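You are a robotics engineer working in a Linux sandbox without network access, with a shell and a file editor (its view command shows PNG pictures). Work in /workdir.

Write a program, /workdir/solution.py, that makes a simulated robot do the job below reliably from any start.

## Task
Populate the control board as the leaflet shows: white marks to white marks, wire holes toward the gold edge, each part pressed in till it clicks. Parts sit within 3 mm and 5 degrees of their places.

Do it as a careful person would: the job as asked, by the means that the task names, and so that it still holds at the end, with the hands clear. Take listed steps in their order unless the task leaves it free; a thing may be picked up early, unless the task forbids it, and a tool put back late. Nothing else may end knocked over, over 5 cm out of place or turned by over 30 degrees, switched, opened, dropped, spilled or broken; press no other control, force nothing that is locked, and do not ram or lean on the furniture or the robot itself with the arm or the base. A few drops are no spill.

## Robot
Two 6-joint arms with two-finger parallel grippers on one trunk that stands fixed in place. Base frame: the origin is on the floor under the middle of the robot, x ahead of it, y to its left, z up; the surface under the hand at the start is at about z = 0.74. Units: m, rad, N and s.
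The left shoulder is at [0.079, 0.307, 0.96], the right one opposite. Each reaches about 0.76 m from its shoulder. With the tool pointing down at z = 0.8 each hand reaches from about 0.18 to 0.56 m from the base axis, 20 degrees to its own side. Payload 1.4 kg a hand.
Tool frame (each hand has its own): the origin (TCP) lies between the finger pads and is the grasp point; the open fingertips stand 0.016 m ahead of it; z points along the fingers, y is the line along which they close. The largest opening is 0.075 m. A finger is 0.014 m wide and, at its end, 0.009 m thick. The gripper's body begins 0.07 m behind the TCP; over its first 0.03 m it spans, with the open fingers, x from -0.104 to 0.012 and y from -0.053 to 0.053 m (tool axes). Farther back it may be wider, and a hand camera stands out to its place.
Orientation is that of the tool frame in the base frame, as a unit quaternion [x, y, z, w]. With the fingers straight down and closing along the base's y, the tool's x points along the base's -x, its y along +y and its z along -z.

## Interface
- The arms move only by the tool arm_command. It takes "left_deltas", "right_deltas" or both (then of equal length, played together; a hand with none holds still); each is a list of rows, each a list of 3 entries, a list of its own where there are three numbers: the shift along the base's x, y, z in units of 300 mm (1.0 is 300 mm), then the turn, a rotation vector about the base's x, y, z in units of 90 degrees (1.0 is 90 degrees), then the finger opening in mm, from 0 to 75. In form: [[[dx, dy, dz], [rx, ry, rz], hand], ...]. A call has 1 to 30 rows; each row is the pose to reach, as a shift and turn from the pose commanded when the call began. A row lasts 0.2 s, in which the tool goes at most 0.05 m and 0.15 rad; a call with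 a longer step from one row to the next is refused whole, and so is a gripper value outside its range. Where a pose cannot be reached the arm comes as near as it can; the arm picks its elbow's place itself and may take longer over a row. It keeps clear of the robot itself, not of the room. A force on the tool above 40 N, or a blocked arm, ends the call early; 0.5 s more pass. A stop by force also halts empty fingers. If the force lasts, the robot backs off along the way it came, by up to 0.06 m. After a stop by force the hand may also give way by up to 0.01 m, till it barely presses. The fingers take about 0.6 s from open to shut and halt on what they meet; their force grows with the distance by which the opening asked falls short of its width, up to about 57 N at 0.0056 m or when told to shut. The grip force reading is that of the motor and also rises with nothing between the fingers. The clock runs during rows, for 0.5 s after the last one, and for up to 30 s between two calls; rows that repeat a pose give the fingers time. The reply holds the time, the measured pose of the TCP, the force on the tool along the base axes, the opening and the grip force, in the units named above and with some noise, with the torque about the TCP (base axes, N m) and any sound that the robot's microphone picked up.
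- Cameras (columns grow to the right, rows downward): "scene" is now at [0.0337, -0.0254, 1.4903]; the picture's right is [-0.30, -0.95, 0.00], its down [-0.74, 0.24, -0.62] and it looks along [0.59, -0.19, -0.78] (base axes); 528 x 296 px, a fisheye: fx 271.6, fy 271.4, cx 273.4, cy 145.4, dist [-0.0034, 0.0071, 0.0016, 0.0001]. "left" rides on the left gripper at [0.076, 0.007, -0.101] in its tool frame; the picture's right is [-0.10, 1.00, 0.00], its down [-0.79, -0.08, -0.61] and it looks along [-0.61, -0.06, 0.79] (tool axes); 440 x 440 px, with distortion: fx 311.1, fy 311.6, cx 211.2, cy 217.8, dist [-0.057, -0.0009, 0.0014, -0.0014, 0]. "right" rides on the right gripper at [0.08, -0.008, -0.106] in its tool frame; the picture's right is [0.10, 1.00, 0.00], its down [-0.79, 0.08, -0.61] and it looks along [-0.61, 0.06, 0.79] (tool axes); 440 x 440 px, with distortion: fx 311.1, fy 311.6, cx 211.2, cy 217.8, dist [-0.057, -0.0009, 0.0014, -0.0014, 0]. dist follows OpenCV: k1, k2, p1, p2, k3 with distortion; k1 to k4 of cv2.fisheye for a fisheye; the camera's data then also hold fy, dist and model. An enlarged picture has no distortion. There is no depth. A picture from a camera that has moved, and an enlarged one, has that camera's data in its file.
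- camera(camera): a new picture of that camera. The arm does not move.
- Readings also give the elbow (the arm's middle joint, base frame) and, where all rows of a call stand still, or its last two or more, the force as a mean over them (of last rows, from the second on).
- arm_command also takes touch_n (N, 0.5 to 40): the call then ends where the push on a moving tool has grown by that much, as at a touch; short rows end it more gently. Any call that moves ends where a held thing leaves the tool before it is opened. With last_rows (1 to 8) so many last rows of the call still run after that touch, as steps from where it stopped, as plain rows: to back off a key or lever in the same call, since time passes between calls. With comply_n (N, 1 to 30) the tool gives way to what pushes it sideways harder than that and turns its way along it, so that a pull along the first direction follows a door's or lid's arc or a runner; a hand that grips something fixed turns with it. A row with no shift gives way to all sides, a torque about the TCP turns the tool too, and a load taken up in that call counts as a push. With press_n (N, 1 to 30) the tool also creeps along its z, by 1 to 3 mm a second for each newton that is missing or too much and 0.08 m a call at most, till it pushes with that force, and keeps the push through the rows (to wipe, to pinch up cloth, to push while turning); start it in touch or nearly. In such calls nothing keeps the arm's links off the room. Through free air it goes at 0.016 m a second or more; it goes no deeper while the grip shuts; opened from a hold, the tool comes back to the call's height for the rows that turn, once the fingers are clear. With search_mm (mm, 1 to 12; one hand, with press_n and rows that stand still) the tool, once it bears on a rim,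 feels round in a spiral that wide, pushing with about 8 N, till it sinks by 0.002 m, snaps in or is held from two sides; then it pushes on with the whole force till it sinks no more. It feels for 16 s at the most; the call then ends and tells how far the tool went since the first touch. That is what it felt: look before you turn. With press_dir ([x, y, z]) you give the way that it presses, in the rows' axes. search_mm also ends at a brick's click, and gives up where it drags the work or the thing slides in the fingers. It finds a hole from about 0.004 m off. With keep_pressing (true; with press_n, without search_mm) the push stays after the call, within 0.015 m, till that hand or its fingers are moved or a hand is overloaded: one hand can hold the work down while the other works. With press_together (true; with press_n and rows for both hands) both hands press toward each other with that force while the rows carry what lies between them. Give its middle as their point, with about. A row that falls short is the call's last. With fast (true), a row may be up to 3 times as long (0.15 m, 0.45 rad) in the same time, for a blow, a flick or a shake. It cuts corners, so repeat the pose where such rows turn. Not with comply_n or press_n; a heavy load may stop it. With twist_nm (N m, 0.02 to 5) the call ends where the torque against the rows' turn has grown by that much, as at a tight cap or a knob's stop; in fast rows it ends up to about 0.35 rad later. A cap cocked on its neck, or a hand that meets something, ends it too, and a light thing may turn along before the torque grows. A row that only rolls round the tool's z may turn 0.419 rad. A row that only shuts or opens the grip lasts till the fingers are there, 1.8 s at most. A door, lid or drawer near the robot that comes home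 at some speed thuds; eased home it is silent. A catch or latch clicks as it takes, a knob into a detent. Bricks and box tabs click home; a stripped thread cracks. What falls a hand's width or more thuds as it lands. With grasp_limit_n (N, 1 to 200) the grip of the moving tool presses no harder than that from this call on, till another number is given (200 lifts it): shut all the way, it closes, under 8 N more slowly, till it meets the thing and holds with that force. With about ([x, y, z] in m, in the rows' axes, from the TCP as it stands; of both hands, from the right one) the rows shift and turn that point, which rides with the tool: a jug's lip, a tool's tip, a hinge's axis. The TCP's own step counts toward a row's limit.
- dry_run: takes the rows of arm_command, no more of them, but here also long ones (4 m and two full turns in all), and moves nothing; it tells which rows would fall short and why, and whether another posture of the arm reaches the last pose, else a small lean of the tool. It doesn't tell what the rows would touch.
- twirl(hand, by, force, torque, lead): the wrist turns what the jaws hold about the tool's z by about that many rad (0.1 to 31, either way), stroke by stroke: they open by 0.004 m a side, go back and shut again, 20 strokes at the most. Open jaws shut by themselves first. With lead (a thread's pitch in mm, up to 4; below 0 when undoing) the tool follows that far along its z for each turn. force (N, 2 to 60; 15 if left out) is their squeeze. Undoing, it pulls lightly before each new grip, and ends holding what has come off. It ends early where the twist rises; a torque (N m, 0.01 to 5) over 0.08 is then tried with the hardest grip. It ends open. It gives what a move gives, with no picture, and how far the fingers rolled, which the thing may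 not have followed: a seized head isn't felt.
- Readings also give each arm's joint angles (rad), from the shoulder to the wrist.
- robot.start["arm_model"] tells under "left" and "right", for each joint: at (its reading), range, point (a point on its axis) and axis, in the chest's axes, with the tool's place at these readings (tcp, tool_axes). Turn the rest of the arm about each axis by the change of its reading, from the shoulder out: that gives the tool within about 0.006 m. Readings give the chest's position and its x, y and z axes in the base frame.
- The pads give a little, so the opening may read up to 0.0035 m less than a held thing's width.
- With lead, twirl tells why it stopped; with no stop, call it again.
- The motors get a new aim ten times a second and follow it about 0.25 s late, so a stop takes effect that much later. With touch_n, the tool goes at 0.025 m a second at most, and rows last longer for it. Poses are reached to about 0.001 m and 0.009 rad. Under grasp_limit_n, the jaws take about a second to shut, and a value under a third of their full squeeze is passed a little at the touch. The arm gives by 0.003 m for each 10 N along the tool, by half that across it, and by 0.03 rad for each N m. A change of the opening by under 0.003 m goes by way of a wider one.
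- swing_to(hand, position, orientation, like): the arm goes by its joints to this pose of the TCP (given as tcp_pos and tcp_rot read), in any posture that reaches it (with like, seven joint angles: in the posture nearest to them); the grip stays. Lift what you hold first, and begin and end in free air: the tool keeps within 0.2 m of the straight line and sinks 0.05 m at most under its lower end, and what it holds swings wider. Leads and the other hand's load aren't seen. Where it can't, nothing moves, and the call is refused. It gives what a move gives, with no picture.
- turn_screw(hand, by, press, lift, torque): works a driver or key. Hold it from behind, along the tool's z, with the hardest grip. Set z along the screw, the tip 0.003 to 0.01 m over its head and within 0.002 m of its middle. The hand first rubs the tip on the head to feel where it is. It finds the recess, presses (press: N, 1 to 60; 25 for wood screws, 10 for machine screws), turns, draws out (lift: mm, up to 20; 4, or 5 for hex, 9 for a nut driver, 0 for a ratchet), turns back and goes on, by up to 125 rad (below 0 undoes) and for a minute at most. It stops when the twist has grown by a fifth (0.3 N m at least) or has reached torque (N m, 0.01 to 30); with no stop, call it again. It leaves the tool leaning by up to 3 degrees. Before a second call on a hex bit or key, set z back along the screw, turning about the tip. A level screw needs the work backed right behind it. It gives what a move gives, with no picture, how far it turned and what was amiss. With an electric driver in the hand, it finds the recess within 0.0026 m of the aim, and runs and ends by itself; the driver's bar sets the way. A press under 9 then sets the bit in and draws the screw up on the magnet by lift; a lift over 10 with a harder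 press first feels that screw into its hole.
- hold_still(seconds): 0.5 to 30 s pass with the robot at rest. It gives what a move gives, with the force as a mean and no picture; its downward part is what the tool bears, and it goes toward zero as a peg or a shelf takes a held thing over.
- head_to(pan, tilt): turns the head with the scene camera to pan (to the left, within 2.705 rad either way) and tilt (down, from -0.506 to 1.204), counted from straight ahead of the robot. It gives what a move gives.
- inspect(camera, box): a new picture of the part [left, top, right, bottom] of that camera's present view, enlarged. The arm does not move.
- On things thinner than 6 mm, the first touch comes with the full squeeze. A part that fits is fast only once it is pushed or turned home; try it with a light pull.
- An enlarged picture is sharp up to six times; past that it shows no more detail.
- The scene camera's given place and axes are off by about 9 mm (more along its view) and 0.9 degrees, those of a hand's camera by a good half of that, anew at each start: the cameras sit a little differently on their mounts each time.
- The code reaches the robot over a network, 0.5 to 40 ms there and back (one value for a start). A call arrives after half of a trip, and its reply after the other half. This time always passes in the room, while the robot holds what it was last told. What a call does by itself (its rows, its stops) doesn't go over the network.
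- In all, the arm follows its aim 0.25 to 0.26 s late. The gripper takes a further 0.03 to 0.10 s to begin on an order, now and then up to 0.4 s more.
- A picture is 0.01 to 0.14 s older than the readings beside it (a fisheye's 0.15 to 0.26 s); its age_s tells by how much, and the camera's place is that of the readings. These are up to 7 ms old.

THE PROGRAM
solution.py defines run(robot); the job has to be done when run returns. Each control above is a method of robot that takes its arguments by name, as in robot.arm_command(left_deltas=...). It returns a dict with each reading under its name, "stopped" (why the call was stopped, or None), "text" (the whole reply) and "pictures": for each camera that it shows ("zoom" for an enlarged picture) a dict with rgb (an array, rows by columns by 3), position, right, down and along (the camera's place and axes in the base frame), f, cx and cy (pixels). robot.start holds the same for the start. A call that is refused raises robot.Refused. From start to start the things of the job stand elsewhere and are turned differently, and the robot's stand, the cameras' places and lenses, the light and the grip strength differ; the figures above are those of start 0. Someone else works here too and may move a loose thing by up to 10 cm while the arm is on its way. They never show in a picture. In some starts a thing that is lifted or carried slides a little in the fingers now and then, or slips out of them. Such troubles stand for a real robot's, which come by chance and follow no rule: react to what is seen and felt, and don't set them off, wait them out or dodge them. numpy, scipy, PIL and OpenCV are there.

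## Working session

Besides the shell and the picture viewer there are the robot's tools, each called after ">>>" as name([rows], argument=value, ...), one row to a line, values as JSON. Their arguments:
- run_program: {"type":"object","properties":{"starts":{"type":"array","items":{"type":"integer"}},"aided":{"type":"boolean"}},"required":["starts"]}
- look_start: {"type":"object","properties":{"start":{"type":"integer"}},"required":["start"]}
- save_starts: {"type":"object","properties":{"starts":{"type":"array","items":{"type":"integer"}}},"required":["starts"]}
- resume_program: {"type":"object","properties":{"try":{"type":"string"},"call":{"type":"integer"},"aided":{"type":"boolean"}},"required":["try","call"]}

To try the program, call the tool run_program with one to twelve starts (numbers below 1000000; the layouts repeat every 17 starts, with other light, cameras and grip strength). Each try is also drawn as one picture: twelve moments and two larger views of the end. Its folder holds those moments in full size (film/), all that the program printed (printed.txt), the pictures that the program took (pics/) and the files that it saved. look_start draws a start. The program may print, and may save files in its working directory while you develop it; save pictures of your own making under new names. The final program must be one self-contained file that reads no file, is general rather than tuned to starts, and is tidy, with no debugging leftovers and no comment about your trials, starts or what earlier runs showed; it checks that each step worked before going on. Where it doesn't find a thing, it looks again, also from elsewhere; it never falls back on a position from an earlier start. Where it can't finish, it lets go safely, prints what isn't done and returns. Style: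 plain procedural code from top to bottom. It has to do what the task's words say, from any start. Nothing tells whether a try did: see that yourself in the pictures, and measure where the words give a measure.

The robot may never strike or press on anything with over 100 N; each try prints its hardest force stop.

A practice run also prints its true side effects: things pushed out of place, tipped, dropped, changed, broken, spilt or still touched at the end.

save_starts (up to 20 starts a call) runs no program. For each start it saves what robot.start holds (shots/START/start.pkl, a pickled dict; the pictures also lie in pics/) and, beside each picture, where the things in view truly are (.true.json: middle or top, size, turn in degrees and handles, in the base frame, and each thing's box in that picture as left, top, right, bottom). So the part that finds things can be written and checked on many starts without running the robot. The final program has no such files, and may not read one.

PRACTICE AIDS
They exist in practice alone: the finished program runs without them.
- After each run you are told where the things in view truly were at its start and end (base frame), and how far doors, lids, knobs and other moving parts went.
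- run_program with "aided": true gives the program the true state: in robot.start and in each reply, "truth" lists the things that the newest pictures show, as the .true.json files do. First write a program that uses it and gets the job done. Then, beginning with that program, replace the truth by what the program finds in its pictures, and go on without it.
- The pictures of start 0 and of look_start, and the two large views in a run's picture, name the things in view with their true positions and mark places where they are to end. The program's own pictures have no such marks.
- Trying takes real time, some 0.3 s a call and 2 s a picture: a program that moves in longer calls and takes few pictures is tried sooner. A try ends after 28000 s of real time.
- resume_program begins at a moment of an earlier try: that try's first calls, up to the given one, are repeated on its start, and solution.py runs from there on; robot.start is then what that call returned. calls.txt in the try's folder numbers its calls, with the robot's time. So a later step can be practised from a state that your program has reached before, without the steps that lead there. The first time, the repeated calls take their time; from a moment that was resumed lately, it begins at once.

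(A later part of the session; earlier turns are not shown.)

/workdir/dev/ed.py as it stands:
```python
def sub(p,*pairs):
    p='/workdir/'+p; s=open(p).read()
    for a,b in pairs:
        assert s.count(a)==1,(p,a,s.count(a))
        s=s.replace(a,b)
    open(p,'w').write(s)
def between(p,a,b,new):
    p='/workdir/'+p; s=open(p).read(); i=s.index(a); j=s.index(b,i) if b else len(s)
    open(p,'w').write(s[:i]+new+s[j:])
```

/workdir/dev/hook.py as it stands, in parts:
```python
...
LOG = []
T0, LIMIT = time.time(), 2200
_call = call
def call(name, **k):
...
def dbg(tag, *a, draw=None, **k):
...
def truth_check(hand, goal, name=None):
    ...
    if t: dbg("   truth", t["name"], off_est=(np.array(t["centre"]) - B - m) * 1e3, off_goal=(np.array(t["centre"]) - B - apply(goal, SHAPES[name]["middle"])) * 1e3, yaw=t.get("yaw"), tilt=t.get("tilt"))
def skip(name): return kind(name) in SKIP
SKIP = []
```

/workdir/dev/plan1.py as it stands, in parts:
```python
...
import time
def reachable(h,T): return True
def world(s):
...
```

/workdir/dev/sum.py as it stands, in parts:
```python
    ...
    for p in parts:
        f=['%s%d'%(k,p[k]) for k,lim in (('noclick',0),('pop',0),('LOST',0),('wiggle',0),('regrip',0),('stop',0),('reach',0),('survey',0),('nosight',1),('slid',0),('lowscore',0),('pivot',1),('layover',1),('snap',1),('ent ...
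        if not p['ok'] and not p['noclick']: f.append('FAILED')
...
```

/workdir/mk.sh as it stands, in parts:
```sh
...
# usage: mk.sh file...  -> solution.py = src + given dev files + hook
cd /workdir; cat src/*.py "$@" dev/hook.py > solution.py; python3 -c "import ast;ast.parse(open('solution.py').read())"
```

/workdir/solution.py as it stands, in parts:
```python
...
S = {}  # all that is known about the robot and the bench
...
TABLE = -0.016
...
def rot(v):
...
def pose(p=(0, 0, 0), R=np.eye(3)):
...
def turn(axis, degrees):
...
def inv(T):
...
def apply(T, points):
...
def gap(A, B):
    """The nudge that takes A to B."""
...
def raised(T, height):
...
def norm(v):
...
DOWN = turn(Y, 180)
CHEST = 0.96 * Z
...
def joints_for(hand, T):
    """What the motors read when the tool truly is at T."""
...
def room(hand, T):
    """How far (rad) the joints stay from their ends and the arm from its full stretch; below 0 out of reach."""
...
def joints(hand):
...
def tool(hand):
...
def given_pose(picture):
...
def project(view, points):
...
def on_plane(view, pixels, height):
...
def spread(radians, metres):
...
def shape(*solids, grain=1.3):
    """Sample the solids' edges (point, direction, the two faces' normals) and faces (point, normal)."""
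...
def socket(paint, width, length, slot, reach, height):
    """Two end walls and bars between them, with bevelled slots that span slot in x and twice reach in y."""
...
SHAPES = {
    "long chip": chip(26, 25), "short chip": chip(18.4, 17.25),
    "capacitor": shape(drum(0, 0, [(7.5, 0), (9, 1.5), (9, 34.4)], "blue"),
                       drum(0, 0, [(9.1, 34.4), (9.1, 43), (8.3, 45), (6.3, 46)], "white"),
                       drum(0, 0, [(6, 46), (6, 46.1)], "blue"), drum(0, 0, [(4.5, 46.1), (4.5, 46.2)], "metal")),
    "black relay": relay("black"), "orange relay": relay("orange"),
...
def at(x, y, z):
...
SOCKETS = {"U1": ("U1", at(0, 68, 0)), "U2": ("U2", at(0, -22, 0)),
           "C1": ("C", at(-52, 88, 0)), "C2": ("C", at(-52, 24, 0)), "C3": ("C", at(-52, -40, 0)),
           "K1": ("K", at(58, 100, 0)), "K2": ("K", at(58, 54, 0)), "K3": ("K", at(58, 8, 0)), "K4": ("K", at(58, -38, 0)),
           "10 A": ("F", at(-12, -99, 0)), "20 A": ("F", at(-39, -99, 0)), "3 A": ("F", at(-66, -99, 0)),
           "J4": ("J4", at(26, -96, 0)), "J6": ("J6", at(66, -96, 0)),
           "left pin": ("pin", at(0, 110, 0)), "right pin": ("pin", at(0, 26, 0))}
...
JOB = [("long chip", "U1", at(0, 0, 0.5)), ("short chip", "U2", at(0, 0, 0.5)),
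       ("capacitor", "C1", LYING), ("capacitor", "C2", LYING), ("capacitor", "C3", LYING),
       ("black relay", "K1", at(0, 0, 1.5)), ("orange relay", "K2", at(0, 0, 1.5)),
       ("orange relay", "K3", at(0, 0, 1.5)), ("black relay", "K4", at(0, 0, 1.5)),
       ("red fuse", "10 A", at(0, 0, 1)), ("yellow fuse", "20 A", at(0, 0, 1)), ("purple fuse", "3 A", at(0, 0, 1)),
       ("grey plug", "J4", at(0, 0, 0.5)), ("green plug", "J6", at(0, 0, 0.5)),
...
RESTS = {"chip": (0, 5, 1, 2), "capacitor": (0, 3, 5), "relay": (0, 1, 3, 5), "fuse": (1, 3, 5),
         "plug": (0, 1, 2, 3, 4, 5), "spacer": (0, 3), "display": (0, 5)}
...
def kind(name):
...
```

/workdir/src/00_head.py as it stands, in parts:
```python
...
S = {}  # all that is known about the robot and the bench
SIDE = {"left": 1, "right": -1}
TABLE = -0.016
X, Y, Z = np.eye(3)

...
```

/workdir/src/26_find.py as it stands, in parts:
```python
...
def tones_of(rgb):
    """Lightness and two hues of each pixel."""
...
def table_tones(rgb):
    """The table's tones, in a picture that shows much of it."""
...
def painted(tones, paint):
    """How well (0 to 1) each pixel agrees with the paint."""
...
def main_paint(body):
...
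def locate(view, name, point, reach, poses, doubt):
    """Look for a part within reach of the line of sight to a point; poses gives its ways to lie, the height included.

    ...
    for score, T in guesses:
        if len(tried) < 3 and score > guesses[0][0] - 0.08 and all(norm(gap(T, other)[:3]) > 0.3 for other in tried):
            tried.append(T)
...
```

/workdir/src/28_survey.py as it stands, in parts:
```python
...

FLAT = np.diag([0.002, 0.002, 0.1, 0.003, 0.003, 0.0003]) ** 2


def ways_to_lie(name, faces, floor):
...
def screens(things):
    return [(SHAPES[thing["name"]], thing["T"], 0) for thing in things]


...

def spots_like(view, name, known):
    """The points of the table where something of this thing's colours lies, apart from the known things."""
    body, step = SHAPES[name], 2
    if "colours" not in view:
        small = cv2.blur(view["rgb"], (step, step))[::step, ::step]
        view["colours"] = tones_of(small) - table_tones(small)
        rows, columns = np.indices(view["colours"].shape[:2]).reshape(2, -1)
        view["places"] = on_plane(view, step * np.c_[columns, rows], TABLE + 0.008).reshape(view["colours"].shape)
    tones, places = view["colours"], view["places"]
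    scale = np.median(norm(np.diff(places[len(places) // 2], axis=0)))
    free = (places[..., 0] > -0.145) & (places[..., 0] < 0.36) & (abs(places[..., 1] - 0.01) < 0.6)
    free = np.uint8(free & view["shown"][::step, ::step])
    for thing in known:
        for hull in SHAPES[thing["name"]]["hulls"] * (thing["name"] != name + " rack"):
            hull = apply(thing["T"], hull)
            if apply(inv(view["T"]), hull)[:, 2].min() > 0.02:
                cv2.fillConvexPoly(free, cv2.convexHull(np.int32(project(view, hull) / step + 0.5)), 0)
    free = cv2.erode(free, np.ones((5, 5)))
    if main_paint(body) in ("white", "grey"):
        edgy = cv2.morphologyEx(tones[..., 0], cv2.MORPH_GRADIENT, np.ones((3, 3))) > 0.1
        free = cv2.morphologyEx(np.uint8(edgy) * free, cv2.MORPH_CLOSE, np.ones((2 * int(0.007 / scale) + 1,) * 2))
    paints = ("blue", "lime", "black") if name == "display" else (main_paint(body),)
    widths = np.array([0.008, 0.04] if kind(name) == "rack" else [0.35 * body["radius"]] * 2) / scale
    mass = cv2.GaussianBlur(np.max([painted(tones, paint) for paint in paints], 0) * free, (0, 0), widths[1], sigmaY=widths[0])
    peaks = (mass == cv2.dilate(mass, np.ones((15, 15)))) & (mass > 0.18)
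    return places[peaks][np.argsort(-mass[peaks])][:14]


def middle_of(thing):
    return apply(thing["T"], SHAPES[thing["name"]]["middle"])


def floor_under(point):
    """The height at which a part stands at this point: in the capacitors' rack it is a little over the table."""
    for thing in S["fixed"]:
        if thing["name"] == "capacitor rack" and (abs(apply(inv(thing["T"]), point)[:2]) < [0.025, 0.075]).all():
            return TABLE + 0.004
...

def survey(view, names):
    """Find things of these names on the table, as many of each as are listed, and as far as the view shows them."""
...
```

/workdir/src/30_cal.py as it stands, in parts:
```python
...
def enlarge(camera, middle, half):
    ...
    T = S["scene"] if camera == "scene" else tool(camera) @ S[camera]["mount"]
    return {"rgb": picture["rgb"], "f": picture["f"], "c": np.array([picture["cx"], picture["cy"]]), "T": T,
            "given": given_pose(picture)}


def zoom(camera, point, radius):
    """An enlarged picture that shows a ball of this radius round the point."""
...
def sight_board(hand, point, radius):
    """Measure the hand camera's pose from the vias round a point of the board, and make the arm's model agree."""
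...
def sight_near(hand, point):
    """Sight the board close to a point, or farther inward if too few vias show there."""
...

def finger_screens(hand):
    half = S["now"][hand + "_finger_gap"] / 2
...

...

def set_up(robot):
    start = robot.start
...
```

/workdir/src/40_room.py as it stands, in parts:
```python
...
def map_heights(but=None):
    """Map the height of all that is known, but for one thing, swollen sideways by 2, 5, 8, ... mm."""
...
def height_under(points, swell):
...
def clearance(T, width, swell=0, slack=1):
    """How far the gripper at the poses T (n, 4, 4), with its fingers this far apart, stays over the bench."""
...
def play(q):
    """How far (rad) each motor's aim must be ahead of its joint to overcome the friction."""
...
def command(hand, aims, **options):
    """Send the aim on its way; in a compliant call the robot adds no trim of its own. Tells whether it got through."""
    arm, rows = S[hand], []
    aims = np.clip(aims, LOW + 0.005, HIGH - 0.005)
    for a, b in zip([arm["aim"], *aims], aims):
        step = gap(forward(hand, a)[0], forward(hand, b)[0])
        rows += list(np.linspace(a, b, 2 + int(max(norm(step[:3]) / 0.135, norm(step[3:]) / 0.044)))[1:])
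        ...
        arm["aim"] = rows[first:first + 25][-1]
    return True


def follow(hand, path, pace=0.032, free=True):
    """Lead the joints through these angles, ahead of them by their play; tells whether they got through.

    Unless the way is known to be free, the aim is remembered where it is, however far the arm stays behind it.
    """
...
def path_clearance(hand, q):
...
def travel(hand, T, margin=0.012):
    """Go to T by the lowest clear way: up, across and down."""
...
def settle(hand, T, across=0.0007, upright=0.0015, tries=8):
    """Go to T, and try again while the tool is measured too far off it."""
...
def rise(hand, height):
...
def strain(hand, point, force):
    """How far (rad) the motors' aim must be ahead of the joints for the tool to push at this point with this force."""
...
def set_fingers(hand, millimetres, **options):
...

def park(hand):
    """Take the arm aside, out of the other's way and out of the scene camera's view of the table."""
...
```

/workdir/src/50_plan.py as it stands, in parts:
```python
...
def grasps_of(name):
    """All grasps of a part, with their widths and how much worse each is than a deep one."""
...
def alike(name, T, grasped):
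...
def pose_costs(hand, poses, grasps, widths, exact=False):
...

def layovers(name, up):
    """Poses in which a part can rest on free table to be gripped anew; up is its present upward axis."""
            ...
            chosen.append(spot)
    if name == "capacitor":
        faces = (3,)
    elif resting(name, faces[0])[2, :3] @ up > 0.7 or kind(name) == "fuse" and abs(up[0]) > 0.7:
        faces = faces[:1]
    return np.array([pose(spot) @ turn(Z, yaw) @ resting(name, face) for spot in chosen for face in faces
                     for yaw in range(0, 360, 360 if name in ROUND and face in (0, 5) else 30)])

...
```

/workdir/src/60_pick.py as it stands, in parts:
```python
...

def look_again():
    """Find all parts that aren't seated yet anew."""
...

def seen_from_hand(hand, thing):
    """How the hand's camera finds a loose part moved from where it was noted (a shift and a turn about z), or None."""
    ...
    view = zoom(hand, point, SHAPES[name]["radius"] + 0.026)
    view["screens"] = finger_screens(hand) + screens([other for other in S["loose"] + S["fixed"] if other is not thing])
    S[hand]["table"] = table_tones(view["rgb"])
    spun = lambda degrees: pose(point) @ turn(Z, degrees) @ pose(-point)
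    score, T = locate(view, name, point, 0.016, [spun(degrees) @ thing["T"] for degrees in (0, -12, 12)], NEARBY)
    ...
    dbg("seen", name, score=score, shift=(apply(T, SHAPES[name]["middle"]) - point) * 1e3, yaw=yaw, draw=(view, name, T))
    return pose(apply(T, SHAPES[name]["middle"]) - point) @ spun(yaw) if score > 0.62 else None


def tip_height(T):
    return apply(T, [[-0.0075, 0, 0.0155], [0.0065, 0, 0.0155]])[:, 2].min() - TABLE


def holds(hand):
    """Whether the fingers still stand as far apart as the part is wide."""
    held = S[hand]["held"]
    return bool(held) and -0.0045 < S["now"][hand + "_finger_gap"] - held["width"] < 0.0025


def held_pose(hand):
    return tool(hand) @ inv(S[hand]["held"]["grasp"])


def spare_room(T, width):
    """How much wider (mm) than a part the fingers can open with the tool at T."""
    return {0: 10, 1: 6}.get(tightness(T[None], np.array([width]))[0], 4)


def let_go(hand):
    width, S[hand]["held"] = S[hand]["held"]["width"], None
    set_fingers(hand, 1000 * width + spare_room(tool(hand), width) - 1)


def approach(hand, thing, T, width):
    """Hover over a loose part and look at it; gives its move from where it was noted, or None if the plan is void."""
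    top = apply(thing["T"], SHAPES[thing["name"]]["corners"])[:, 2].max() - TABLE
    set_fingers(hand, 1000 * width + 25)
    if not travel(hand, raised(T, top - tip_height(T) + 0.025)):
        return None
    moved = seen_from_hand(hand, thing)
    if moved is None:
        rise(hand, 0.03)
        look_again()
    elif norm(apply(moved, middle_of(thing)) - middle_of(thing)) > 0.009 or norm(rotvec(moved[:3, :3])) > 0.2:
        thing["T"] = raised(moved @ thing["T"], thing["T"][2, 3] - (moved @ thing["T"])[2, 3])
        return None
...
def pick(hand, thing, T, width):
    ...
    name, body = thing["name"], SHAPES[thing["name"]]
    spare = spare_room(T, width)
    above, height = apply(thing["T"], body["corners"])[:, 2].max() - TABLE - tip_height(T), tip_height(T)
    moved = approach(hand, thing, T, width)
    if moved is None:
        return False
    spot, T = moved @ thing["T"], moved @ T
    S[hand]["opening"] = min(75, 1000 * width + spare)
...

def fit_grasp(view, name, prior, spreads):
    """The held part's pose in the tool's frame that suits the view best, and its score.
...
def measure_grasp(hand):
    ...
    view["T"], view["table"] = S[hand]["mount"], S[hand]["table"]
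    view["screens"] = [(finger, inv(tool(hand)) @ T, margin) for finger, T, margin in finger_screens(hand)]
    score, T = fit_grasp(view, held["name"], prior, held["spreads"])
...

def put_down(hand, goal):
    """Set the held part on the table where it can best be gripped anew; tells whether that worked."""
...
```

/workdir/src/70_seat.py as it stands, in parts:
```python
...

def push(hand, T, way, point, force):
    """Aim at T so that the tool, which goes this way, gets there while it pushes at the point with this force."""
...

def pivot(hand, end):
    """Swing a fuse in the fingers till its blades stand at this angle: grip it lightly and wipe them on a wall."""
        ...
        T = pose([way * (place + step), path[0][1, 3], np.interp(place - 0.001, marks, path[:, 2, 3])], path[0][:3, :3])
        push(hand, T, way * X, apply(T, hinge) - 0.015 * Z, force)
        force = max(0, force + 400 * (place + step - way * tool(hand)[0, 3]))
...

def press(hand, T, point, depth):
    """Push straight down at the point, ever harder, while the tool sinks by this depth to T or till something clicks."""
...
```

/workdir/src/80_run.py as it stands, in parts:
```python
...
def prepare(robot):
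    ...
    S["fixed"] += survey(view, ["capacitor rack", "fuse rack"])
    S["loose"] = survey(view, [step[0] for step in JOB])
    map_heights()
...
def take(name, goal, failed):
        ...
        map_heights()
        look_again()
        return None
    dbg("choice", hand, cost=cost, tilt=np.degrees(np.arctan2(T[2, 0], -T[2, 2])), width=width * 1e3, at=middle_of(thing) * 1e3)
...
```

```bash
cd /workdir && cp -r src tmp/src_028 && cat > tmp/e1.py <<'E'
exec(open('/workdir/dev/ed.py').read())

# ---- 26: more hypotheses for askew searches
sub('src/26_find.py',
 ("if len(tried) < 3 and score", "if len(tried) < 3 + len(poses) // 150 and score"))

# ---- 28: survey
between('src/28_survey.py', 'def spots_like', 'def middle_of', '''def spots_like(view, name, known):
    """The points of the table where something of this thing's colours lies, apart from the known things.

    If the view has an earlier one to compare with, only what has changed counts.
    """
    body, step = SHAPES[name], 2
    if "colours" not in view:
        small = cv2.blur(view["rgb"], (step, step))[::step, ::step]
        view["colours"] = tones_of(small) - (view["table"] if "table" in view else table_tones(small))
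        rows, columns = np.indices(view["colours"].shape[:2]).reshape(2, -1)
        view["places"] = on_plane(view, step * np.c_[columns, rows], TABLE + 0.008).reshape(view["colours"].shape)
    tones, places = view["colours"], view["places"]
    scale = np.median(norm(np.diff(places[len(places) // 2], axis=0)))
    free = (places[..., 0] > -0.145) & (places[..., 0] < 0.36) & (abs(places[..., 1] - 0.01) < 0.6)
    free = np.uint8(free & view["shown"][::step, ::step] if "shown" in view else free)
    for thing in known:
        for hull in SHAPES[thing["name"]]["hulls"] * (thing["name"] != name + " rack"):
            hull = apply(thing["T"], hull)
            if apply(inv(view["T"]), hull)[:, 2].min() > 0.02:
                cv2.fillConvexPoly(free, cv2.convexHull(np.int32(project(view, hull) / step + 0.5)), 0)
    free = cv2.erode(free, np.ones((5, 5)))
    closing = np.ones((2 * int(0.007 / scale) + 1,) * 2)
    if "earlier" in view:
        changed = norm((tones - view["earlier"]) * [1, 2, 2]) > 0.2
        free = cv2.morphologyEx(cv2.medianBlur(np.uint8(changed), 3) * free, cv2.MORPH_CLOSE, closing)
    elif main_paint(body) in ("white", "grey"):
        edgy = cv2.morphologyEx(tones[..., 0], cv2.MORPH_GRADIENT, np.ones((3, 3))) > 0.1
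        free = cv2.morphologyEx(np.uint8(edgy) * free, cv2.MORPH_CLOSE, closing)
    paints = ("blue", "lime", "black") if name == "display" else (main_paint(body),)
    widths = np.array([0.008, 0.04] if kind(name) == "rack" else [0.35 * body["radius"]] * 2) / scale
    mass = cv2.GaussianBlur(np.max([painted(tones, paint) for paint in paints], 0) * free, (0, 0), widths[1], sigmaY=widths[0])
    peaks = (mass == cv2.dilate(mass, np.ones((15, 15)))) & (mass > 0.18)
    return places[peaks][np.argsort(-mass[peaks])][:14]


''')
between('src/28_survey.py', 'def survey', None, '''def grounded(view, name, T):
    """The pose T moved along the line of sight to the lowest place where the part isn't inside something known."""
    middle, points = apply(T, SHAPES[name]["middle"]), apply(T, SHAPES[name]["faces"][:, 0])
    points -= 0.003 * (points - middle) * [1, 1, 0] / norm(points - middle)[:, None]
    ray = view["T"][:3, 3] - middle
    shifts = np.arange(-0.04, 0.06, 0.0004)[:, None] * ray / ray[2]
    moved = points + shifts[:, None]
    return pose(shifts[((moved[..., 2] < height_under(moved, 0) - 0.0004).mean(1) < 0.015).argmax()]) @ T


def locate_fallen(view, name, point):
    """Look for a part that may lie aslant, or on top of other things; gives the likeness and the pose."""
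    leans = [np.eye(4)] + [turn(axis, degrees) for axis in (X, Y) for degrees in (-25, 25)]
    poses = [lean @ T for T in ways_to_lie(name, RESTS[kind(name)], 0.002) for lean in leans]
    score, T = locate(view, name, point, 0.018, poses, ASKEW)
    return score, grounded(view, name, T)


def survey(view, names):
    """Find things of these names, as many of each as are listed, and as far as the view shows them."""
    found, names, hands = [], list(names), view.get("fingers", [])
    view["screens"] = screens(S["fixed"] + hands)
    for usual, enough in ((True, 0.8), (False, 0.6)):
        fits, loose = [], S["loose"] + found + hands
        for name in set(names):
            for point in spots_like(view, name, S["fixed"] + loose):
                if kind(name) == "rack":
                    fits.append((*locate(view, name, point, 0.03, [np.eye(4)], FLAT), name, False))
                    continue
                floor, faces = floor_under(point) if name == "capacitor" else TABLE, RESTS[kind(name)]
                for tried, handicap in ((faces[:1], 0), (faces[1:], 0.12))[:2 - usual]:
                    score, T = locate(view, name, point, 0.018, ways_to_lie(name, tried, floor), FLAT)
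                    fits.append((score - handicap, T, name, False))
            if not usual and "heights" in S:
                seated = [thing for thing in S["fixed"] if kind(thing["name"]) in RESTS]
                compared = dict(view, earlier=S["first colours"]) if "shown" in view else view
                for point in spots_like(compared, name, seated + loose)[:6]:
                    score, T = locate_fallen(view, name, point)
                    dbg("   fallen", name, score=score, at=apply(T, SHAPES[name]["middle"]) * 1e3)
                    fits.append((score - 0.05, T, name, True))
        for score, T, name, fallen in sorted(fits, key=lambda fit: -fit[0]):
            thing = {"name": name, "T": T, "score": score, "fallen": fallen}
            apart = all(norm(middle_of(thing) - middle_of(other)) > 0.014 for other in found)
            if score > enough - 0.15 * fallen and name in names and apart:
                found.append(thing)
                names.remove(name)
    return found
''')
sub('src/28_survey.py',
 ("FLAT = np.diag([0.002, 0.002, 0.1, 0.003, 0.003, 0.0003]) ** 2\n",
  "FLAT = np.diag([0.002, 0.002, 0.1, 0.003, 0.003, 0.0003]) ** 2\nASKEW = spread(0.2, 0.004)\n"),
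 ('''    return [(SHAPES[thing["name"]], thing["T"], 0) for thing in things]''',
  '''    return [(SHAPES[thing["name"]], thing["T"], thing.get("margin", 0)) for thing in things]'''))

# ---- 30: viewpoints
between('src/30_cal.py', 'def finger_screens', 'def set_up', '''def fingers(hand):
    half = S["now"][hand + "_finger_gap"] / 2
    return [{"name": name, "T": tool(hand) @ pose(s * half * Y), "margin": 0.0012} for name, s in (("finger +", 1), ("finger -", -1))]


def viewpoints(hand, point):
    """Poses of the tool from which its camera looks down on the point, ahead of the fingers; and the rays to it."""
    chance, eye = np.random.default_rng(1), S[hand]["mount"][:3, 3]
    poses = np.array([pose(point, rot(np.r_[chance.normal(0, 0.35, 2), 0])) @ turn(Z, chance.uniform(-180, 180)) @ DOWN
                      @ pose(-eye - chance.uniform(0.2, 0.33) * np.array([-0.4, 0, 0.92])) for _ in range(600)])
    rays = (poses @ S[hand]["mount"])[:, :3, 3] - point
    good = (room(hand, poses) > 0.2) & (clearance(poses, 0.075, 2) > 0.06) & (rays[:, 2] > 0.7 * norm(rays))
    return poses[good], rays[good]


def learn_arm(hand):
    """Look at the board in postures that differ as much as they can; tells whether enough of these views served."""
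    point = 0.02 * SIDE[hand] * Y
    poses = viewpoints(hand, point)[0]
    angles, done = joints_for(hand, poses) * [2, 2, 2, 1.5, 1.5, 0.6], []
    for count in (10, 4, 4):
        chosen = [] if done else [norm(angles - angles.mean(0)).argmin()]
        while len(chosen) < count:
            chosen.append(norm(angles[:, None] - angles[done + chosen]).min(1).argmax())
        while chosen:
            done.append(min(chosen, key=lambda i: norm(joints_for(hand, poses[i]) - joints(hand))))
            chosen.remove(done[-1])
            if travel(hand, poses[done[-1]], 0.04):
                sight_board(hand, point, 0.085)
        if len(S[hand]["views"]) > 7:
            return True
    return False


''')
sub('src/30_cal.py', ('view["screens"] = finger_screens(hand)\n    known', 'known'),
 ('''    return {"rgb": picture["rgb"], "f": picture["f"], "c": np.array([picture["cx"], picture["cy"]]), "T": T,
            "given": given_pose(picture)}''',
  '''    view = {"rgb": picture["rgb"], "f": picture["f"], "c": np.array([picture["cx"], picture["cy"]]), "T": T}
    return dict(view, given=given_pose(picture)) if camera == "scene" else dict(view, fingers=fingers(camera))'''))

# ---- 40
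sub('src/40_room.py',
 ('''    arm, rows = S[hand], []
    aims = np.clip''', '''    arm, rows = S[hand], []
    if not np.isfinite(aims).all():
        return False
    aims = np.clip'''),
 ('''            return True
    return False


def glide''', '''            return True
        if S[hand]["held"] and not holds(hand):
            break
    return False


def glide'''),
 ('''def park(hand):''', '''def holds(hand):
    """Whether the fingers still stand as far apart as the part is wide."""
    held = S[hand]["held"]
    return bool(held) and -0.0045 < S["now"][hand + "_finger_gap"] - held["width"] < 0.0025


def push(hand, T, way, point, force):
    """Aim at T so that the tool, which goes this way, gets there while it exerts this force at the point."""
    lead = np.clip((joints_for(hand, pose(0.005 * way) @ T) - joints_for(hand, T)) / 0.002, -1, 1) * play(joints(hand))
    aim = joints_for(hand, T) + lead + strain(hand, point, force)
    return command(hand, [*np.linspace(S[hand]["aim"], aim, 4)[1:], aim])


def ease(hand):
    command(hand, np.linspace(S[hand]["aim"], joints(hand), 4)[1:])


def park(hand):'''))
open('/workdir/src/40_room.py','a').write('''

def make_way_for(hand):
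    park("left" if hand == "right" else "right")
''')

# ---- 50
between('src/50_plan.py', 'def layovers', '    if name == "capacitor":\n        faces', '''def free_spots(radius):
    """Points of the table with this much room round them, the handiest first."""
    spots = np.array([(x, y, TABLE) for x in np.arange(-0.1, 0.24, 0.02) for y in np.arange(-0.44, 0.45, 0.02)])
    ring = np.array([(r * np.cos(a), r * np.sin(a), 0) for r in np.linspace(0, 1, 4) for a in np.arange(16) * np.pi / 8])
    spots = spots[(abs(height_under(spots[:, None] + radius * ring, 4) - TABLE) < 0.001).all(1)]
    crowd = (height_under(spots[:, None] + 0.07 * ring, 5) > TABLE + 0.001).mean(1)
    chosen = []
    for spot in spots[np.argsort(crowd + abs(spots - S["base"][:3, 3] - 0.42 * X) @ [2, 1.5, 0])]:
        if len(chosen) < 20 and all(norm(spot - other) > 0.07 for other in chosen):
            chosen.append(spot)
    return chosen


def layovers(name, up):
    """Poses in which a part can rest on free table to be gripped anew; up is its present upward axis."""
    faces = RESTS[kind(name)]
''')
sub('src/50_plan.py', ("for spot in chosen for face in faces\n", 'for spot in free_spots(SHAPES[name]["radius"]) for face in faces\n'))
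open('/workdir/src/50_plan.py','a').write('''

def top_of(name, T):
    corners = apply(T, SHAPES[name]["corners"])
    top = corners[corners[:, 2] > corners[:, 2].max() - 0.0012]
    return np.r_[(top.min(0) + top.max(0))[:2] / 2, top[:, 2].max()]


def fingertip_pose(hand, point, shift):
    """The cost and the tool's pose for setting the shut fingertips on a point, from where they can move by the shift."""
    tips = np.array([turn(Y, tilt) @ DOWN @ at(0.55 * np.clip(tilt, -10, 10), 0, -15.5) for tilt in range(-30, 21, 10)])
    poses = np.array([pose(point + share * shift) @ turn(Z, yaw) for yaw in range(0, 360, 15) for share in np.linspace(0, 1, 5)])
    costs = pose_costs(hand, poses, tips, np.zeros(len(tips)), True).reshape(-1, 5, len(tips)).max(1)
    yaw, tip = np.unravel_index(costs.argmin(), costs.shape)
    return costs.min(), poses[5 * yaw] @ tips[tip]


def drag_choice(thing, goal, limit):
    """The hand, its pose and the shift by which to slide a part so that it costs less than limit to go on; or None."""
    name, middle = thing["name"], middle_of(thing)
    map_heights(but=thing)
    grasps, widths, flaws = grasps_of(name)
    points = middle + (apply(thing["T"], SHAPES[name]["faces"][:, 0]) - middle) * [0.85, 0.85, 1]
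    shifts = np.array([[apply(turn(Z, yaw), r * X) for r in np.arange(1, 25) * 0.003] for yaw in range(0, 360, 20)])
    moved = points + shifts[:, :, None]
    sunk = (height_under(moved, 0) > moved[..., 2] + 0.0015).mean(2)
    free = np.cumprod((sunk <= np.minimum.accumulate(sunk, 1)) & (middle[0] + shifts[..., 0] > min(-0.13, middle[0])), 1)
    shifts = shifts[:, 3::4][(free * (sunk == 0))[:, 3::4] > 0]
    if not len(shifts):
        return None
    poses = np.array([pose(shift) @ thing["T"] for shift in shifts])
    onward = np.minimum(ways_on(name, goal, thing["T"][2, :3])[2], toppling_costs(name, grasps)) + flaws
    costs = np.min([holding_costs(hand, name, poses, grasps, widths) + rest for hand, rest in zip(SIDE, onward)], (0, 2))
    costs += 10 * norm(shifts)
    for i in np.argsort(costs)[:min(12, (costs < limit).sum())]:
        for cost, T, hand in sorted(((*fingertip_pose(hand, top_of(name, thing["T"]), shifts[i]), hand) for hand in SIDE),
                                    key=lambda choice: choice[0]):
            if cost < np.inf and reachable(hand, T):
                dbg("drag", hand, after=costs[i], cost=cost, shift=shifts[i] * 1e3)
                return hand, T, shifts[i]
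    return None
''')

# ---- 60
between('src/60_pick.py', 'def look_again', 'def seen_from_hand', '''def view_from_hand(point, radius):
    """A picture of a ball round the point, taken by the hand that can best look straight down on it; or None."""
    choices = [(norm(ray) - 2 * ray[2] / norm(ray) - 0.1 * SIDE[hand] * point[1], hand, T)
               for hand in SIDE for T, ray in zip(*viewpoints(hand, point))]
    if not choices:
        return None
    _, hand, T = min(choices, key=lambda choice: choice[0])
    make_way_for(hand)
    set_fingers(hand, 75)
    if not travel(hand, T, 0.05):
        return None
    if (abs(point[:2]) < [0.11, 0.15]).all():
        sight_near(hand, point)
    return dict(zoom(hand, point, radius), table=S[hand]["table"])


def missing():
    names = [step[0] for step in S["steps"]]
    for thing in S["loose"]:
        names.remove(thing["name"])
    return names


def look_elsewhere(near):
    """Search the bench with the hands' cameras for the parts that the head's doesn't show, beginning near a point."""
    stations = [np.array([x, y, TABLE]) for x in (-0.07, 0.07, 0.21) for y in np.arange(-3, 4) * 0.14]
    for point in sorted(stations, key=lambda point: norm(point - near)):
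        view = view_from_hand(point, 0.11) if missing() else None
        if view:
            S["loose"] += [thing for thing in survey(view, missing()) if thing["score"] > 0.6]
            dbg("elsewhere", at=point * 1e3, missing=missing())
            map_heights()


def look_again(near):
    """Find all parts that aren't seated yet anew; near is where the last one was."""
    view, S["loose"] = look_over(), []
    map_heights()
    S["loose"] = survey(view, missing())
    dbg("survey", [(t["name"], round(float(t["score"]), 2)) for t in S["loose"] if t["score"] < 0.8 or t["fallen"]], missing())
    map_heights()
    for thing in [thing for thing in S["loose"] if thing["fallen"]]:
        name, view = thing["name"], view_from_hand(middle_of(thing), SHAPES[thing["name"]]["radius"] + 0.03)
        score, T = 0, None
        if view:
            map_heights(but=thing)
            view["screens"] = screens(view["fingers"] + S["fixed"])
            score, T = locate_fallen(view, name, middle_of(thing))
            dbg("closer", name, score=score, at=apply(T, SHAPES[name]["middle"]) * 1e3, up=T[2, :3], draw=(view, name, T))
            fallen_truth(name, T)
        S["loose"] = [other for other in S["loose"] if other is not thing] + [dict(thing, T=T)] * (score > 0.5)
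        map_heights()
    look_elsewhere(near)


''')
between('src/60_pick.py', 'def tip_height', 'def held_pose', '''def tip_height(T):
    return apply(T, [[-0.0075, 0, 0.0155], [0.0065, 0, 0.0155]])[:, 2].min()


''')
between('src/60_pick.py', 'def let_go', '    moved = seen_from_hand', '''def let_go(hand):
    width, S[hand]["held"] = S[hand]["held"]["width"], None
    set_fingers(hand, 1000 * width + spare_room(raised(tool(hand), 0.003), width) - 1)


def approach(hand, thing, T, width):
    """Hover over a loose part and look at it; gives its move from where it was noted, or None if the plan is void."""
    map_heights()
    make_way_for(hand)
    map_heights(but=thing)
    hover = max(top_of(thing["name"], thing["T"])[2] - tip_height(T) + 0.025, 0.008 - clearance(T[None], width + 0.025, 1)[0])
    set_fingers(hand, 1000 * width + 25)
    if not travel(hand, raised(T, hover)):
        return None
    if (abs(T[:2, 3]) < [0.1, 0.14]).all():
        sight_near(hand, middle_of(thing))
''')
sub('src/60_pick.py',
 ('''view["screens"] = finger_screens(hand) + screens([other for other in S["loose"] + S["fixed"] if other is not thing])
    S[hand]["table"] = table_tones(view["rgb"])
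''', '''view["screens"] = screens(view["fingers"] + [other for other in S["loose"] + S["fixed"] if other is not thing])
    view["table"] = S[hand]["table"] = S[hand]["table"] if thing["fallen"] else table_tones(view["rgb"])
'''),
 ("if score > 0.62 else None", 'if score > 0.62 - 0.12 * thing["fallen"] else None'),
 ("        look_again()\n    elif", "        look_again(middle_of(thing))\n    elif"),
 ('''    spare = spare_room(T, width)
    above, height = apply(thing["T"], body["corners"])[:, 2].max() - TABLE - tip_height(T), tip_height(T)
    moved = approach(hand, thing, T, width)
    if moved is None:
        return False
''', '''    levels = apply(thing["T"], body["corners"])[:, 2] - tip_height(T)
    above, height, moved = levels.max(), -levels.min(), approach(hand, thing, T, width)
    if moved is None:
        return False
    spare = spare_room(T, width)
'''),
 ('''def fit_grasp(''', '''def drag(hand, thing, T, shift):
    """Slide a loose part by this shift, with the shut fingertips on its top."""
    moved, way = approach(hand, thing, T, 0), shift / norm(shift)
    if moved is None:
        return
    set_fingers(hand, 0, grasp_limit_n=200)
    settle(hand, raised(moved @ T, 0.005), 0.001, 0.002, 4)
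    glide(hand, raised(moved @ T, -0.003), 0.004)
    T = tool(hand)
    for step in np.linspace(0 * shift, shift, 2 + int(norm(shift) / 0.008)):
        if not push(hand, pose(step) @ T, way, apply(tool(hand), 0.0155 * Z), 6 * (step / norm(shift) > 0) * 0 * way - 6 * Z + 2 * way * step.any()):
            break
        dbg("   dragged", miss=gap(pose(step) @ T, tool(hand))[3:] * 1e3, felt=np.array(S["now"][hand + "_ft_force"]))
    ease(hand)
    rise(hand, 0.04)
    look_again(middle_of(thing) + shift)


def fit_grasp('''.replace("6 * (step / norm(shift) > 0) * 0 * way - 6 * Z + 2 * way * step.any()", "2 * way * step.any() - 6 * Z")),
 ('''view["screens"] = [(finger, inv(tool(hand)) @ T, margin) for finger, T, margin in finger_screens(hand)]''',
  '''view["screens"] = [(finger, inv(tool(hand)) @ T, margin) for finger, T, margin in screens(view["fingers"])]'''))
between('src/60_pick.py', 'def put_down', None, '''def set_down(hand, poses, costs):
    """Let go of the held part at the cheapest of these poses that the arm can get to; gives its index, or None."""
    held = S[hand]["held"]
    costs = costs + pose_costs(hand, raised(poses, 0.002).reshape(-1, 4, 4), held["grasp"][None],
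                               np.array([held["width"]])).reshape(poses.shape[:-2])
    for index in zip(*np.unravel_index(np.argsort(costs, axis=None)[:20], costs.shape)):
        T = poses[index] @ held["grasp"]
        if costs[index] < np.inf and holds(hand) and reachable(hand, T) and travel(hand, raised(T, 0.012)) and holds(hand):
            glide(hand, raised(T, -0.002), 0.006)
            dbg("set down", cost=costs[index], at=T[:3, 3] * 1e3, miss=gap(T, tool(hand)) * 1e3)
            let_go(hand)
            rise(hand, 0.035)
            return index
    return None


def put_down(hand, goal):
    """Set the held part on the table where it can best be gripped anew; tells whether it is known how it lies then."""
    name, hanging = S[hand]["held"]["name"], DOWN @ inv(S[hand]["held"]["grasp"])
    stops, rest, _ = ways_on(name, goal, held_pose(hand)[2, :3])
    poses = alike(name, leaning(name, stops), False)
    index = set_down(hand, poses, np.minimum(rest, 50)[:, None, None] + 2 * abs(poses[..., 2, 2]) * (name == "capacitor"))
    dbg("layover", index)
    if index is not None:
        S["loose"].append({"name": name, "T": stops[index[0]], "fallen": False})
        return True
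    hanging = raised(hanging, max(0.0165, -apply(hanging, SHAPES[name]["corners"])[:, 2].min()))
    spots = free_spots(SHAPES[name]["radius"] + 0.01)
    set_down(hand, np.array([pose(spot) @ turn(Z, yaw) @ hanging for spot in spots for yaw in range(0, 360, 30)]), 0)
    return False
''')

# ---- 70
between('src/70_seat.py', 'def push', 'def pivot', '')
sub('src/70_seat.py', ("apply(T, hinge) - 0.015 * Z, force)", "apply(T, hinge) - 0.015 * Z, force * way * X)"))
between('src/70_seat.py', 'def press(', None, '''def press(hand, T, point, depth, most):
    """Push straight down at the point, ever harder, while the tool sinks by this depth to T or till something clicks."""
    for force in range(5, most + 1, 7):
        height = tool(hand)[2, 3] - T[2, 3]
        if clicked() or force > 12 and height > 0.6 * depth:
            break
        pushed = push(hand, raised(T, max(0, height - 0.003)), -Z, point, -force * Z)
        dbg("pressed", force=force, miss=gap(T, tool(hand)) * 1e3, felt=np.array(S["now"][hand + "_ft_force"]))
        if not pushed:
            break
    ease(hand)
    dbg("eased", miss=gap(T, tool(hand)) * 1e3, felt=np.array(S["now"][hand + "_ft_force"]))


def caught(hand):
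    """Whether the held part sticks in its socket. It is tried sideways, as a pull would lift the whole board."""
    T, places = tool(hand), []
    for shift in (0.005, -0.005, 0):
        glide(hand, pose([shift, shift, 0]) @ T, 0.008, free=False)
        places.append(tool(hand)[:2, 3])
    dbg("wiggle", travel=norm(places[0] - places[1]) * 1e3)
    return norm(places[0] - places[1]) < 0.0055


def insert(hand, goal):
    """Try to put the held part into its socket; tells whether it went in, though it may not have clicked."""
    held = S[hand]["held"]
    entry, middle = entry_height(held["name"]), apply(goal, SHAPES[held["name"]]["middle"])
    most = 19 if kind(held["name"]) in ("relay", "plug") else 12
    travel(hand, raised(goal @ held["grasp"], entry + 0.008))
    for x, y in ((0, 0), (0, 0), (1.5, 0), (-1.5, 0), (0, 1.5), (0, -1.5)):
        T = line_up(hand, at(x, y, 0) @ goal)
        if T is None:
            break
        press(hand, T, middle, entry, most)
        if clicked():
            return True
        if caught(hand):
            press(hand, T, middle, 1, most)
            return True
        truth_check(hand, goal)
        rise(hand, 0.01)
    return False


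def stands_in_socket(hand, name, goal):
    """Whether the hand's camera shows the part in its socket, or upright on the socket's mouth."""
    body = SHAPES[name]
    middle = apply(goal, body["middle"])
    if not sight_near(hand, middle):
        return False
    view = dict(zoom(hand, middle, body["radius"] + 0.015), table=S[hand]["table"])
    view["screens"] = screens(view["fingers"] + S["fixed"])
    score, T = locate(view, name, middle, 0.004, [raised(goal, 0.002)], np.diag([0.04, 0.04, 0.03, 0.001, 0.001, 0.002]) ** 2)
    miss = apply(T, body["middle"]) - middle
    dbg("stands", score=score, miss=miss * 1e3, turned=norm(gap(goal, T)[:3]) * 1e3, draw=(view, name, T))
    return score > 0.55 and norm(miss[:2]) < 0.004 and norm(gap(goal, T)[:3]) < 0.2


def press_home(hand, name, goal):
    """Press on a part that stands in its socket with the shut fingertips, till it clicks; tells whether it did."""
    top = top_of(name, goal)
    cost, T = fingertip_pose(hand, top, 0 * Z)
    for _ in range(3):
        if clicked() or cost == np.inf or not travel(hand, raised(T, 0.03)) or not stands_in_socket(hand, name, goal):
            break
        dbg("thumb", cost=cost, tilt=np.degrees(np.arctan2(T[2, 0], -T[2, 2])))
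        set_fingers(hand, 0, grasp_limit_n=200)
        settle(hand, raised(T, 0.01), 0.001, 0.0015, 3)
        glide(hand, raised(T, 0.001), 0.004, free=False)
        press(hand, T, top, 1, 26)
        rise(hand, 0.03)
        set_fingers(hand, 40)
    return clicked()


def seat(hand, goal):
    """Try to seat the held part; tells whether it clicked. If not, the hand may still hold it."""
    name, S["clicks"] = S[hand]["held"]["name"], 0
    if not insert(hand, goal) and holds(hand):
        return False
    near = norm((held_pose(hand) - goal)[:2, 3]) < 0.01
    let_go(hand)
    rise(hand, 0.035)
    if near and not clicked():
        set_fingers(hand, 40)
        press_home(hand, name, goal)
    dbg("left", clicked=clicked())
    truth_check(hand, goal, name)
    return clicked()
''')

# ---- 80
between('src/80_run.py', '    S["loose"] = survey(view, [step', None, '''    S["loose"], S["first colours"] = survey(view, missing()), view["colours"]
    map_heights()
    for hand in SIDE:
        if not learn_arm(hand):
            return False
        S[hand]["table"] = table_tones(call("camera", camera=hand)["pictures"][hand]["rgb"])
        park(hand)
        dbg("learnt", hand, n=len(S[hand]["views"]), fit=S[hand]["fit"] * 1e3, table=S[hand]["table"] * 100)
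    S["base"] = pose(np.mean([apply(S[hand]["base"], CHEST) for hand in SIDE], 0) - CHEST)
    look_elsewhere(np.zeros(3))
    return True


def take(name, goal, failed):
    """Pick up the part of this name that is easiest to bring to the goal; gives the hand that holds it, or None.

    A part that has fallen comes first, and one that lies in too tight a place is slid out of it.
    """
    things = [thing for thing in S["loose"] if thing["name"] == name]
    things = [thing for thing in things if thing["fallen"]] or things
    choices = [(cost + 3.5 * sum(norm(gap(T, other) * [1, 1, 1, 30, 30, 30]) < 0.35 for other in failed), hand, T, width, thing)
               for thing in things for cost, hand, T, width in grasp_choices(thing, goal)]
    choices.sort(key=lambda choice: choice[0])
    cost, hand, T, width, thing = next((choice for choice in choices if reachable(*choice[1:3])), [np.inf] + [None] * 4)
    for tight in things if cost > 9 else []:
        choice = drag_choice(tight, goal, min(cost - 3, 99))
        if choice:
            drag(choice[0], tight, *choice[1:])
            return None
    if thing is None:
        dbg("no choice", len(choices))
        map_heights()
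        look_again(goal[:3, 3])
        return None
    dbg("choice", hand, cost=cost, tilt=np.degrees(np.arctan2(T[2, 0], -T[2, 2])), width=width * 1e3, at=middle_of(thing) * 1e3)
    noted = thing["T"]
    if pick(hand, thing, T, width):
        S["loose"] = [other for other in S["loose"] if other is not thing]
        return hand
    S[hand]["held"] = None
    if thing["T"] is noted and any(other is thing for other in S["loose"]):
        failed.append(T)
        look_again(middle_of(thing))
    return None


def place(name, goal):
    """Bring a part of this name to the goal, setting it down and gripping it anew as often as that takes."""
    failed = []
    for _ in range(12):
        hand = take(name, goal, failed)
        if hand is None and name in missing() and all(thing["name"] != name for thing in S["loose"]):
            break
        if hand is None:
            continue
        if kind(name) == "fuse":
            measure_grasp(hand)
            truth_check(hand, np.eye(4))
        for _ in range(4 if kind(name) == "fuse" and S[hand]["held"]["width"] == 0.019 else 0):
            angle = blade_angle(S[hand]["held"]["grasp"])
            if holds(hand) and -30 < angle < 90 and (angle > 36 or seating_pose(hand, goal) is None):
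                pivot(hand, after_pivot(hand, goal)[1])
        trouble(hand, name, goal)
        if holds(hand) and seating_pose(hand, goal) is not None and seat(hand, seating_pose(hand, goal)):
            return True
        if holds(hand) and put_down(hand, goal):
            continue
        if holds(hand):
            break
        dbg("LOST")
        S[hand]["held"] = None
        rise(hand, 0.04)
        look_again(tool(hand)[:3, 3])
    return False


def run(robot):
    if not prepare(robot):
        print("Not done: the board could not be seen well enough to work on it.")
        return
    for step in JOB:
        name, socket_name, position = step
        goal = SOCKETS[socket_name][1] @ position
        dbg("=====", name)
        if skip(name):
            continue
        if place(name, goal):
            S["fixed"].append({"name": name, "T": goal})
        else:
            print("Not done:", name)
            for hand in SIDE:
                if S[hand]["held"]:
                    return
            for thing in [thing for thing in S["loose"] if thing["name"] == name][:1]:
                S["loose"] = [other for other in S["loose"] if other is not thing]
                S["fixed"].append(thing)
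        S["steps"] = [other for other in S["steps"] if other is not step]
    map_heights()
    for hand in SIDE:
        park(hand)
''')

sub('dev/hook.py', ('def skip(name)', '''def fallen_truth(name, T):
    if "truth" not in S["robot"].start: return
    B = np.r_[np.round((-S["base"][:2, 3] - [0.34, 0.02]) / 0.05) * 0.05 + [0.34, 0.02], 0.756]; m = apply(T, SHAPES[name]["middle"])
    t = min(LOG[-1].get("truth", []), key=lambda t: norm(np.array(t["centre"]) - B - m), default=None)
    if t: dbg("   truth", t["name"], off_est=(np.array(t["centre"]) - B - m) * 1e3, yaw=t.get("yaw"), tilt=t.get("tilt"), est_tilt=np.degrees(np.arccos(T[2, 2])))
DROPPED = {}
def trouble(hand, name, goal):
    if "rng" not in DROPPED:
        DROPPED["rng"] = np.random.default_rng(int(1e4 * sum(abs(x) for x in S["robot"].start["left_tcp_pos"])) + SEED)
    key, rng = tuple(np.round(goal[:2, 3], 3)), DROPPED["rng"]
    if key in DROPPED or not holds(hand) or seating_pose(hand, goal) is None: return
    DROPPED[key] = 1
    if rng.random() > DROP: return
    T = seating_pose(hand, goal) @ S[hand]["held"]["grasp"]
    for _ in range(30):
        U = pose(np.r_[np.clip(goal[:2, 3] + rng.normal(0, 0.03, 2), [-0.08, -0.12], [0.08, 0.12]) - goal[:2, 3], rng.uniform(0.015, 0.045)]) @ T
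        if room(hand, U) > 0.05 and path_clearance(hand, [joints_for(hand, U)] * 1 + [joints_for(hand, raised(U, 0.01))]) > 0.008: break
    else: return
    travel(hand, U)
    dbg("DROP", at=apply(held_pose(hand), SHAPES[name]["middle"]) * 1e3)
    set_fingers(hand, 1000 * S[hand]["held"]["width"] + 8); call("hold_still", seconds=0.5)
DROP, SEED = 0.0, 0
def skip(name)'''))
E
python3 tmp/e1.py && ./mk.sh && grep -n "finger_screens\|looking_at" solution.py; sed -i 's/def reachable(h,T): return True/def reachable(h,T): return True\ndef dbg(*a,**k): print(*a,k)/' dev/plan1.py; cat dev/vis.py | head -20
```

```text
exec(open('/workdir/dev/util.py').read())
for f in sorted(glob.glob('/workdir/src/*.py')): exec(compile(open(f).read(),f,'exec'))
from show import pick
def viewof(e,T=None):
    p=e['pic']; return {'rgb':np.ascontiguousarray(img(p)[...,::-1]),'f':p['f'],'c':np.array([p['cx'],p['cy']]),'T':e['note']['T'] if T is None else T}
def draw(v,items,k=2,gain=1.0):
    im=cv2.resize(np.uint8(np.clip(255*(v['rgb'][...,::-1]/255.)**(1/gain),0,255)),None,fx=k,fy=k,interpolation=cv2.INTER_CUBIC)
    for i,(b,T) in enumerate(items):
        P,n,_=outline(v,b,T)
        for p in project(v,P): cv2.circle(im,tuple(np.int32(((p+0.5)*k-0.5)*16)),16*k//2,[(0,0,255),(255,0,255),(255,255,0)][i%3],-1,cv2.LINE_AA,4)
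    return im
def fit_dims(build,p,obs,free,steps=(4,2,2,1,1),doubt=None,verbose=True,sig=1.0):
    """obs: list of [view,T]; build(p)->list of solids. poses are refitted per view under doubt"""
    p=dict(p); p0=dict(p); prior=[o[1] for o in obs]
    for step in steps:
        sol=build(p); b=shape(*sol); V=np.vstack([s[0] for s in sol])
        # barycentric coordinates of the samples on vertex pairs
        E=b['edges'];pts=E[:,0]*1e3;dirs=E[:,1]; own=np.repeat(np.arange(len(sol)),[len(s[0]) for s in sol])
        ij=np.zeros((len(pts),2),int);tt=np.zeros(len(pts))
        cnt=[len(shape(s)['edges']) for s in sol]; eo=np.repeat(np.arange(len(sol)),cnt)
```

```bash
cd /workdir && cat > dev/plan7.py <<'E'
exec(open('/workdir/dev/plan1.py').read().split("\nif __name__")[0])
for s in map(int,sys.argv[1:]):
    world(s); out=[]
    for name,sock,seat in JOB:
        goal=SOCKETS[sock][1]@seat; best=None
        for th in [t for t in S['loose'] if t['name']==name]:
            r=grasp_choices(th,goal); c=r[0][0] if r else np.inf
            if best is None or c<best[0]: best=c,th
        c,th=best
        if c>6: out.append('%s:%.1f'%(sock,c))
        if c>9:
            t0=time.time(); drag_choice(th,goal,min(c-3,99)); print(s,name,c,'%.0fs'%(time.time()-t0))
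        S['loose']=[t for t in S['loose'] if t is not th]; map_heights()
        f=[fingertip_pose(h,top_of(name,goal),0*Z)[0] for h in SIDE]
        if max(f)>2: out.append('thumb %s %s'%(sock,np.round(f,1)))
        S['fixed'].append(dict(name=name,T=goal))
    print(s,' '.join(out),flush=True)
E
(OMP_NUM_THREADS=1 timeout 560 python3 dev/plan7.py 6 0 1 2 3 4 5 7 8 > tmp/p1.txt 2>&1 &  OMP_NUM_THREADS=1 timeout 560 python3 dev/plan7.py 9 10 11 12 13 14 15 16 > tmp/p2.txt 2>&1; wait); cat tmp/p1.txt tmp/p2.txt | cut -c1-400
```

```text
drag left {'after': np.float64(1.7303963242899791), 'cost': np.float64(0.8), 'shift': array([ 12.5027, -70.9062,   0.    ])}
6 yellow fuse 15.814558493175266 7s
drag right {'after': np.float64(4.3532223994718455), 'cost': np.float64(0.11355867528922915), 'shift': array([-18.3851,  15.4269,   0.    ])}
6 purple fuse inf 7s
6 thumb K1 [ 0. inf] 20 A:15.8 3 A:inf
0 
1 thumb K1 [ 0. inf] thumb K2 [ 0. inf] thumb left pin [ 0. inf]
2 
3 thumb K1 [0.  2.3]
4 thumb K1 [ 0. inf] thumb K2 [ 0. inf] thumb left pin [ 0. inf]
5 thumb K1 [ 0. inf]
7 thumb J6 [inf  0.]
8 thumb U1 [ 0. inf] thumb C1 [ 0. inf] thumb K1 [ 0. inf] thumb K2 [ 0. inf] thumb K3 [0.1 inf] thumb K4 [0.2 inf] thumb left pin [ 0. inf] thumb right pin [ 0. inf] thumb right pin [ 0. inf]
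9 thumb K1 [0.3 inf] thumb K4 [inf 0.3] thumb J4 [inf  0.] thumb J6 [inf 0.2]
10 thumb K1 [ 0. inf] thumb K2 [ 0. inf] thumb left pin [ 0. inf]
11 
12 
13 thumb K1 [ 0. inf] thumb K2 [ 0. inf] 20 A:7.0 thumb left pin [ 0. inf]
14 thumb J6 [inf  0.]
15 thumb J6 [inf  0.]
16 thumb J6 [inf  0.]
```

```bash
cd /workdir && cat > tmp/e2.py <<'E'
exec(open('/workdir/dev/ed.py').read())
sub('src/70_seat.py',
('''    cost, T = fingertip_pose(hand, top, 0 * Z)
    for _ in range(3):
        if clicked() or''','''    cost, T = fingertip_pose(hand, top, 0 * Z)
    if cost == np.inf:
        hand = OTHER[hand]
        cost, T = fingertip_pose(hand, top, 0 * Z)
        park(OTHER[hand])
    for _ in range(3):
        set_fingers(hand, 40)
        if clicked() or'''),
('''        rise(hand, 0.03)
        set_fingers(hand, 40)
''','''        rise(hand, 0.03)
'''),
('''        set_fingers(hand, 40)
        press_home''','''        press_home'''))
sub('src/40_room.py',('''

def make_way_for(hand):
    park("left" if hand == "right" else "right")
''',''))
sub('src/60_pick.py',('''    make_way_for(hand)
    set_fingers''','''    park(OTHER[hand])
    set_fingers'''),('''    make_way_for(hand)
    map''','''    park(OTHER[hand])
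    map'''))
sub('src/00_head.py',('SIDE = {"left": 1, "right": -1}\n','SIDE = {"left": 1, "right": -1}\nOTHER = {"left": "right", "right": "left"}\n'))
sub('dev/hook.py',('DROP, SEED = 0.0, 0','DROP, SEED = 0.3, 0'),('time.time(), 2200','time.time(), 3000'))
sub('dev/sum.py',("('thud',0)","('thumb',0),('DROP',0),('closer',0),('elsewhere',0),('thud',0)"))
E
python3 tmp/e2.py && ./mk.sh
```

```text
(no output)
```

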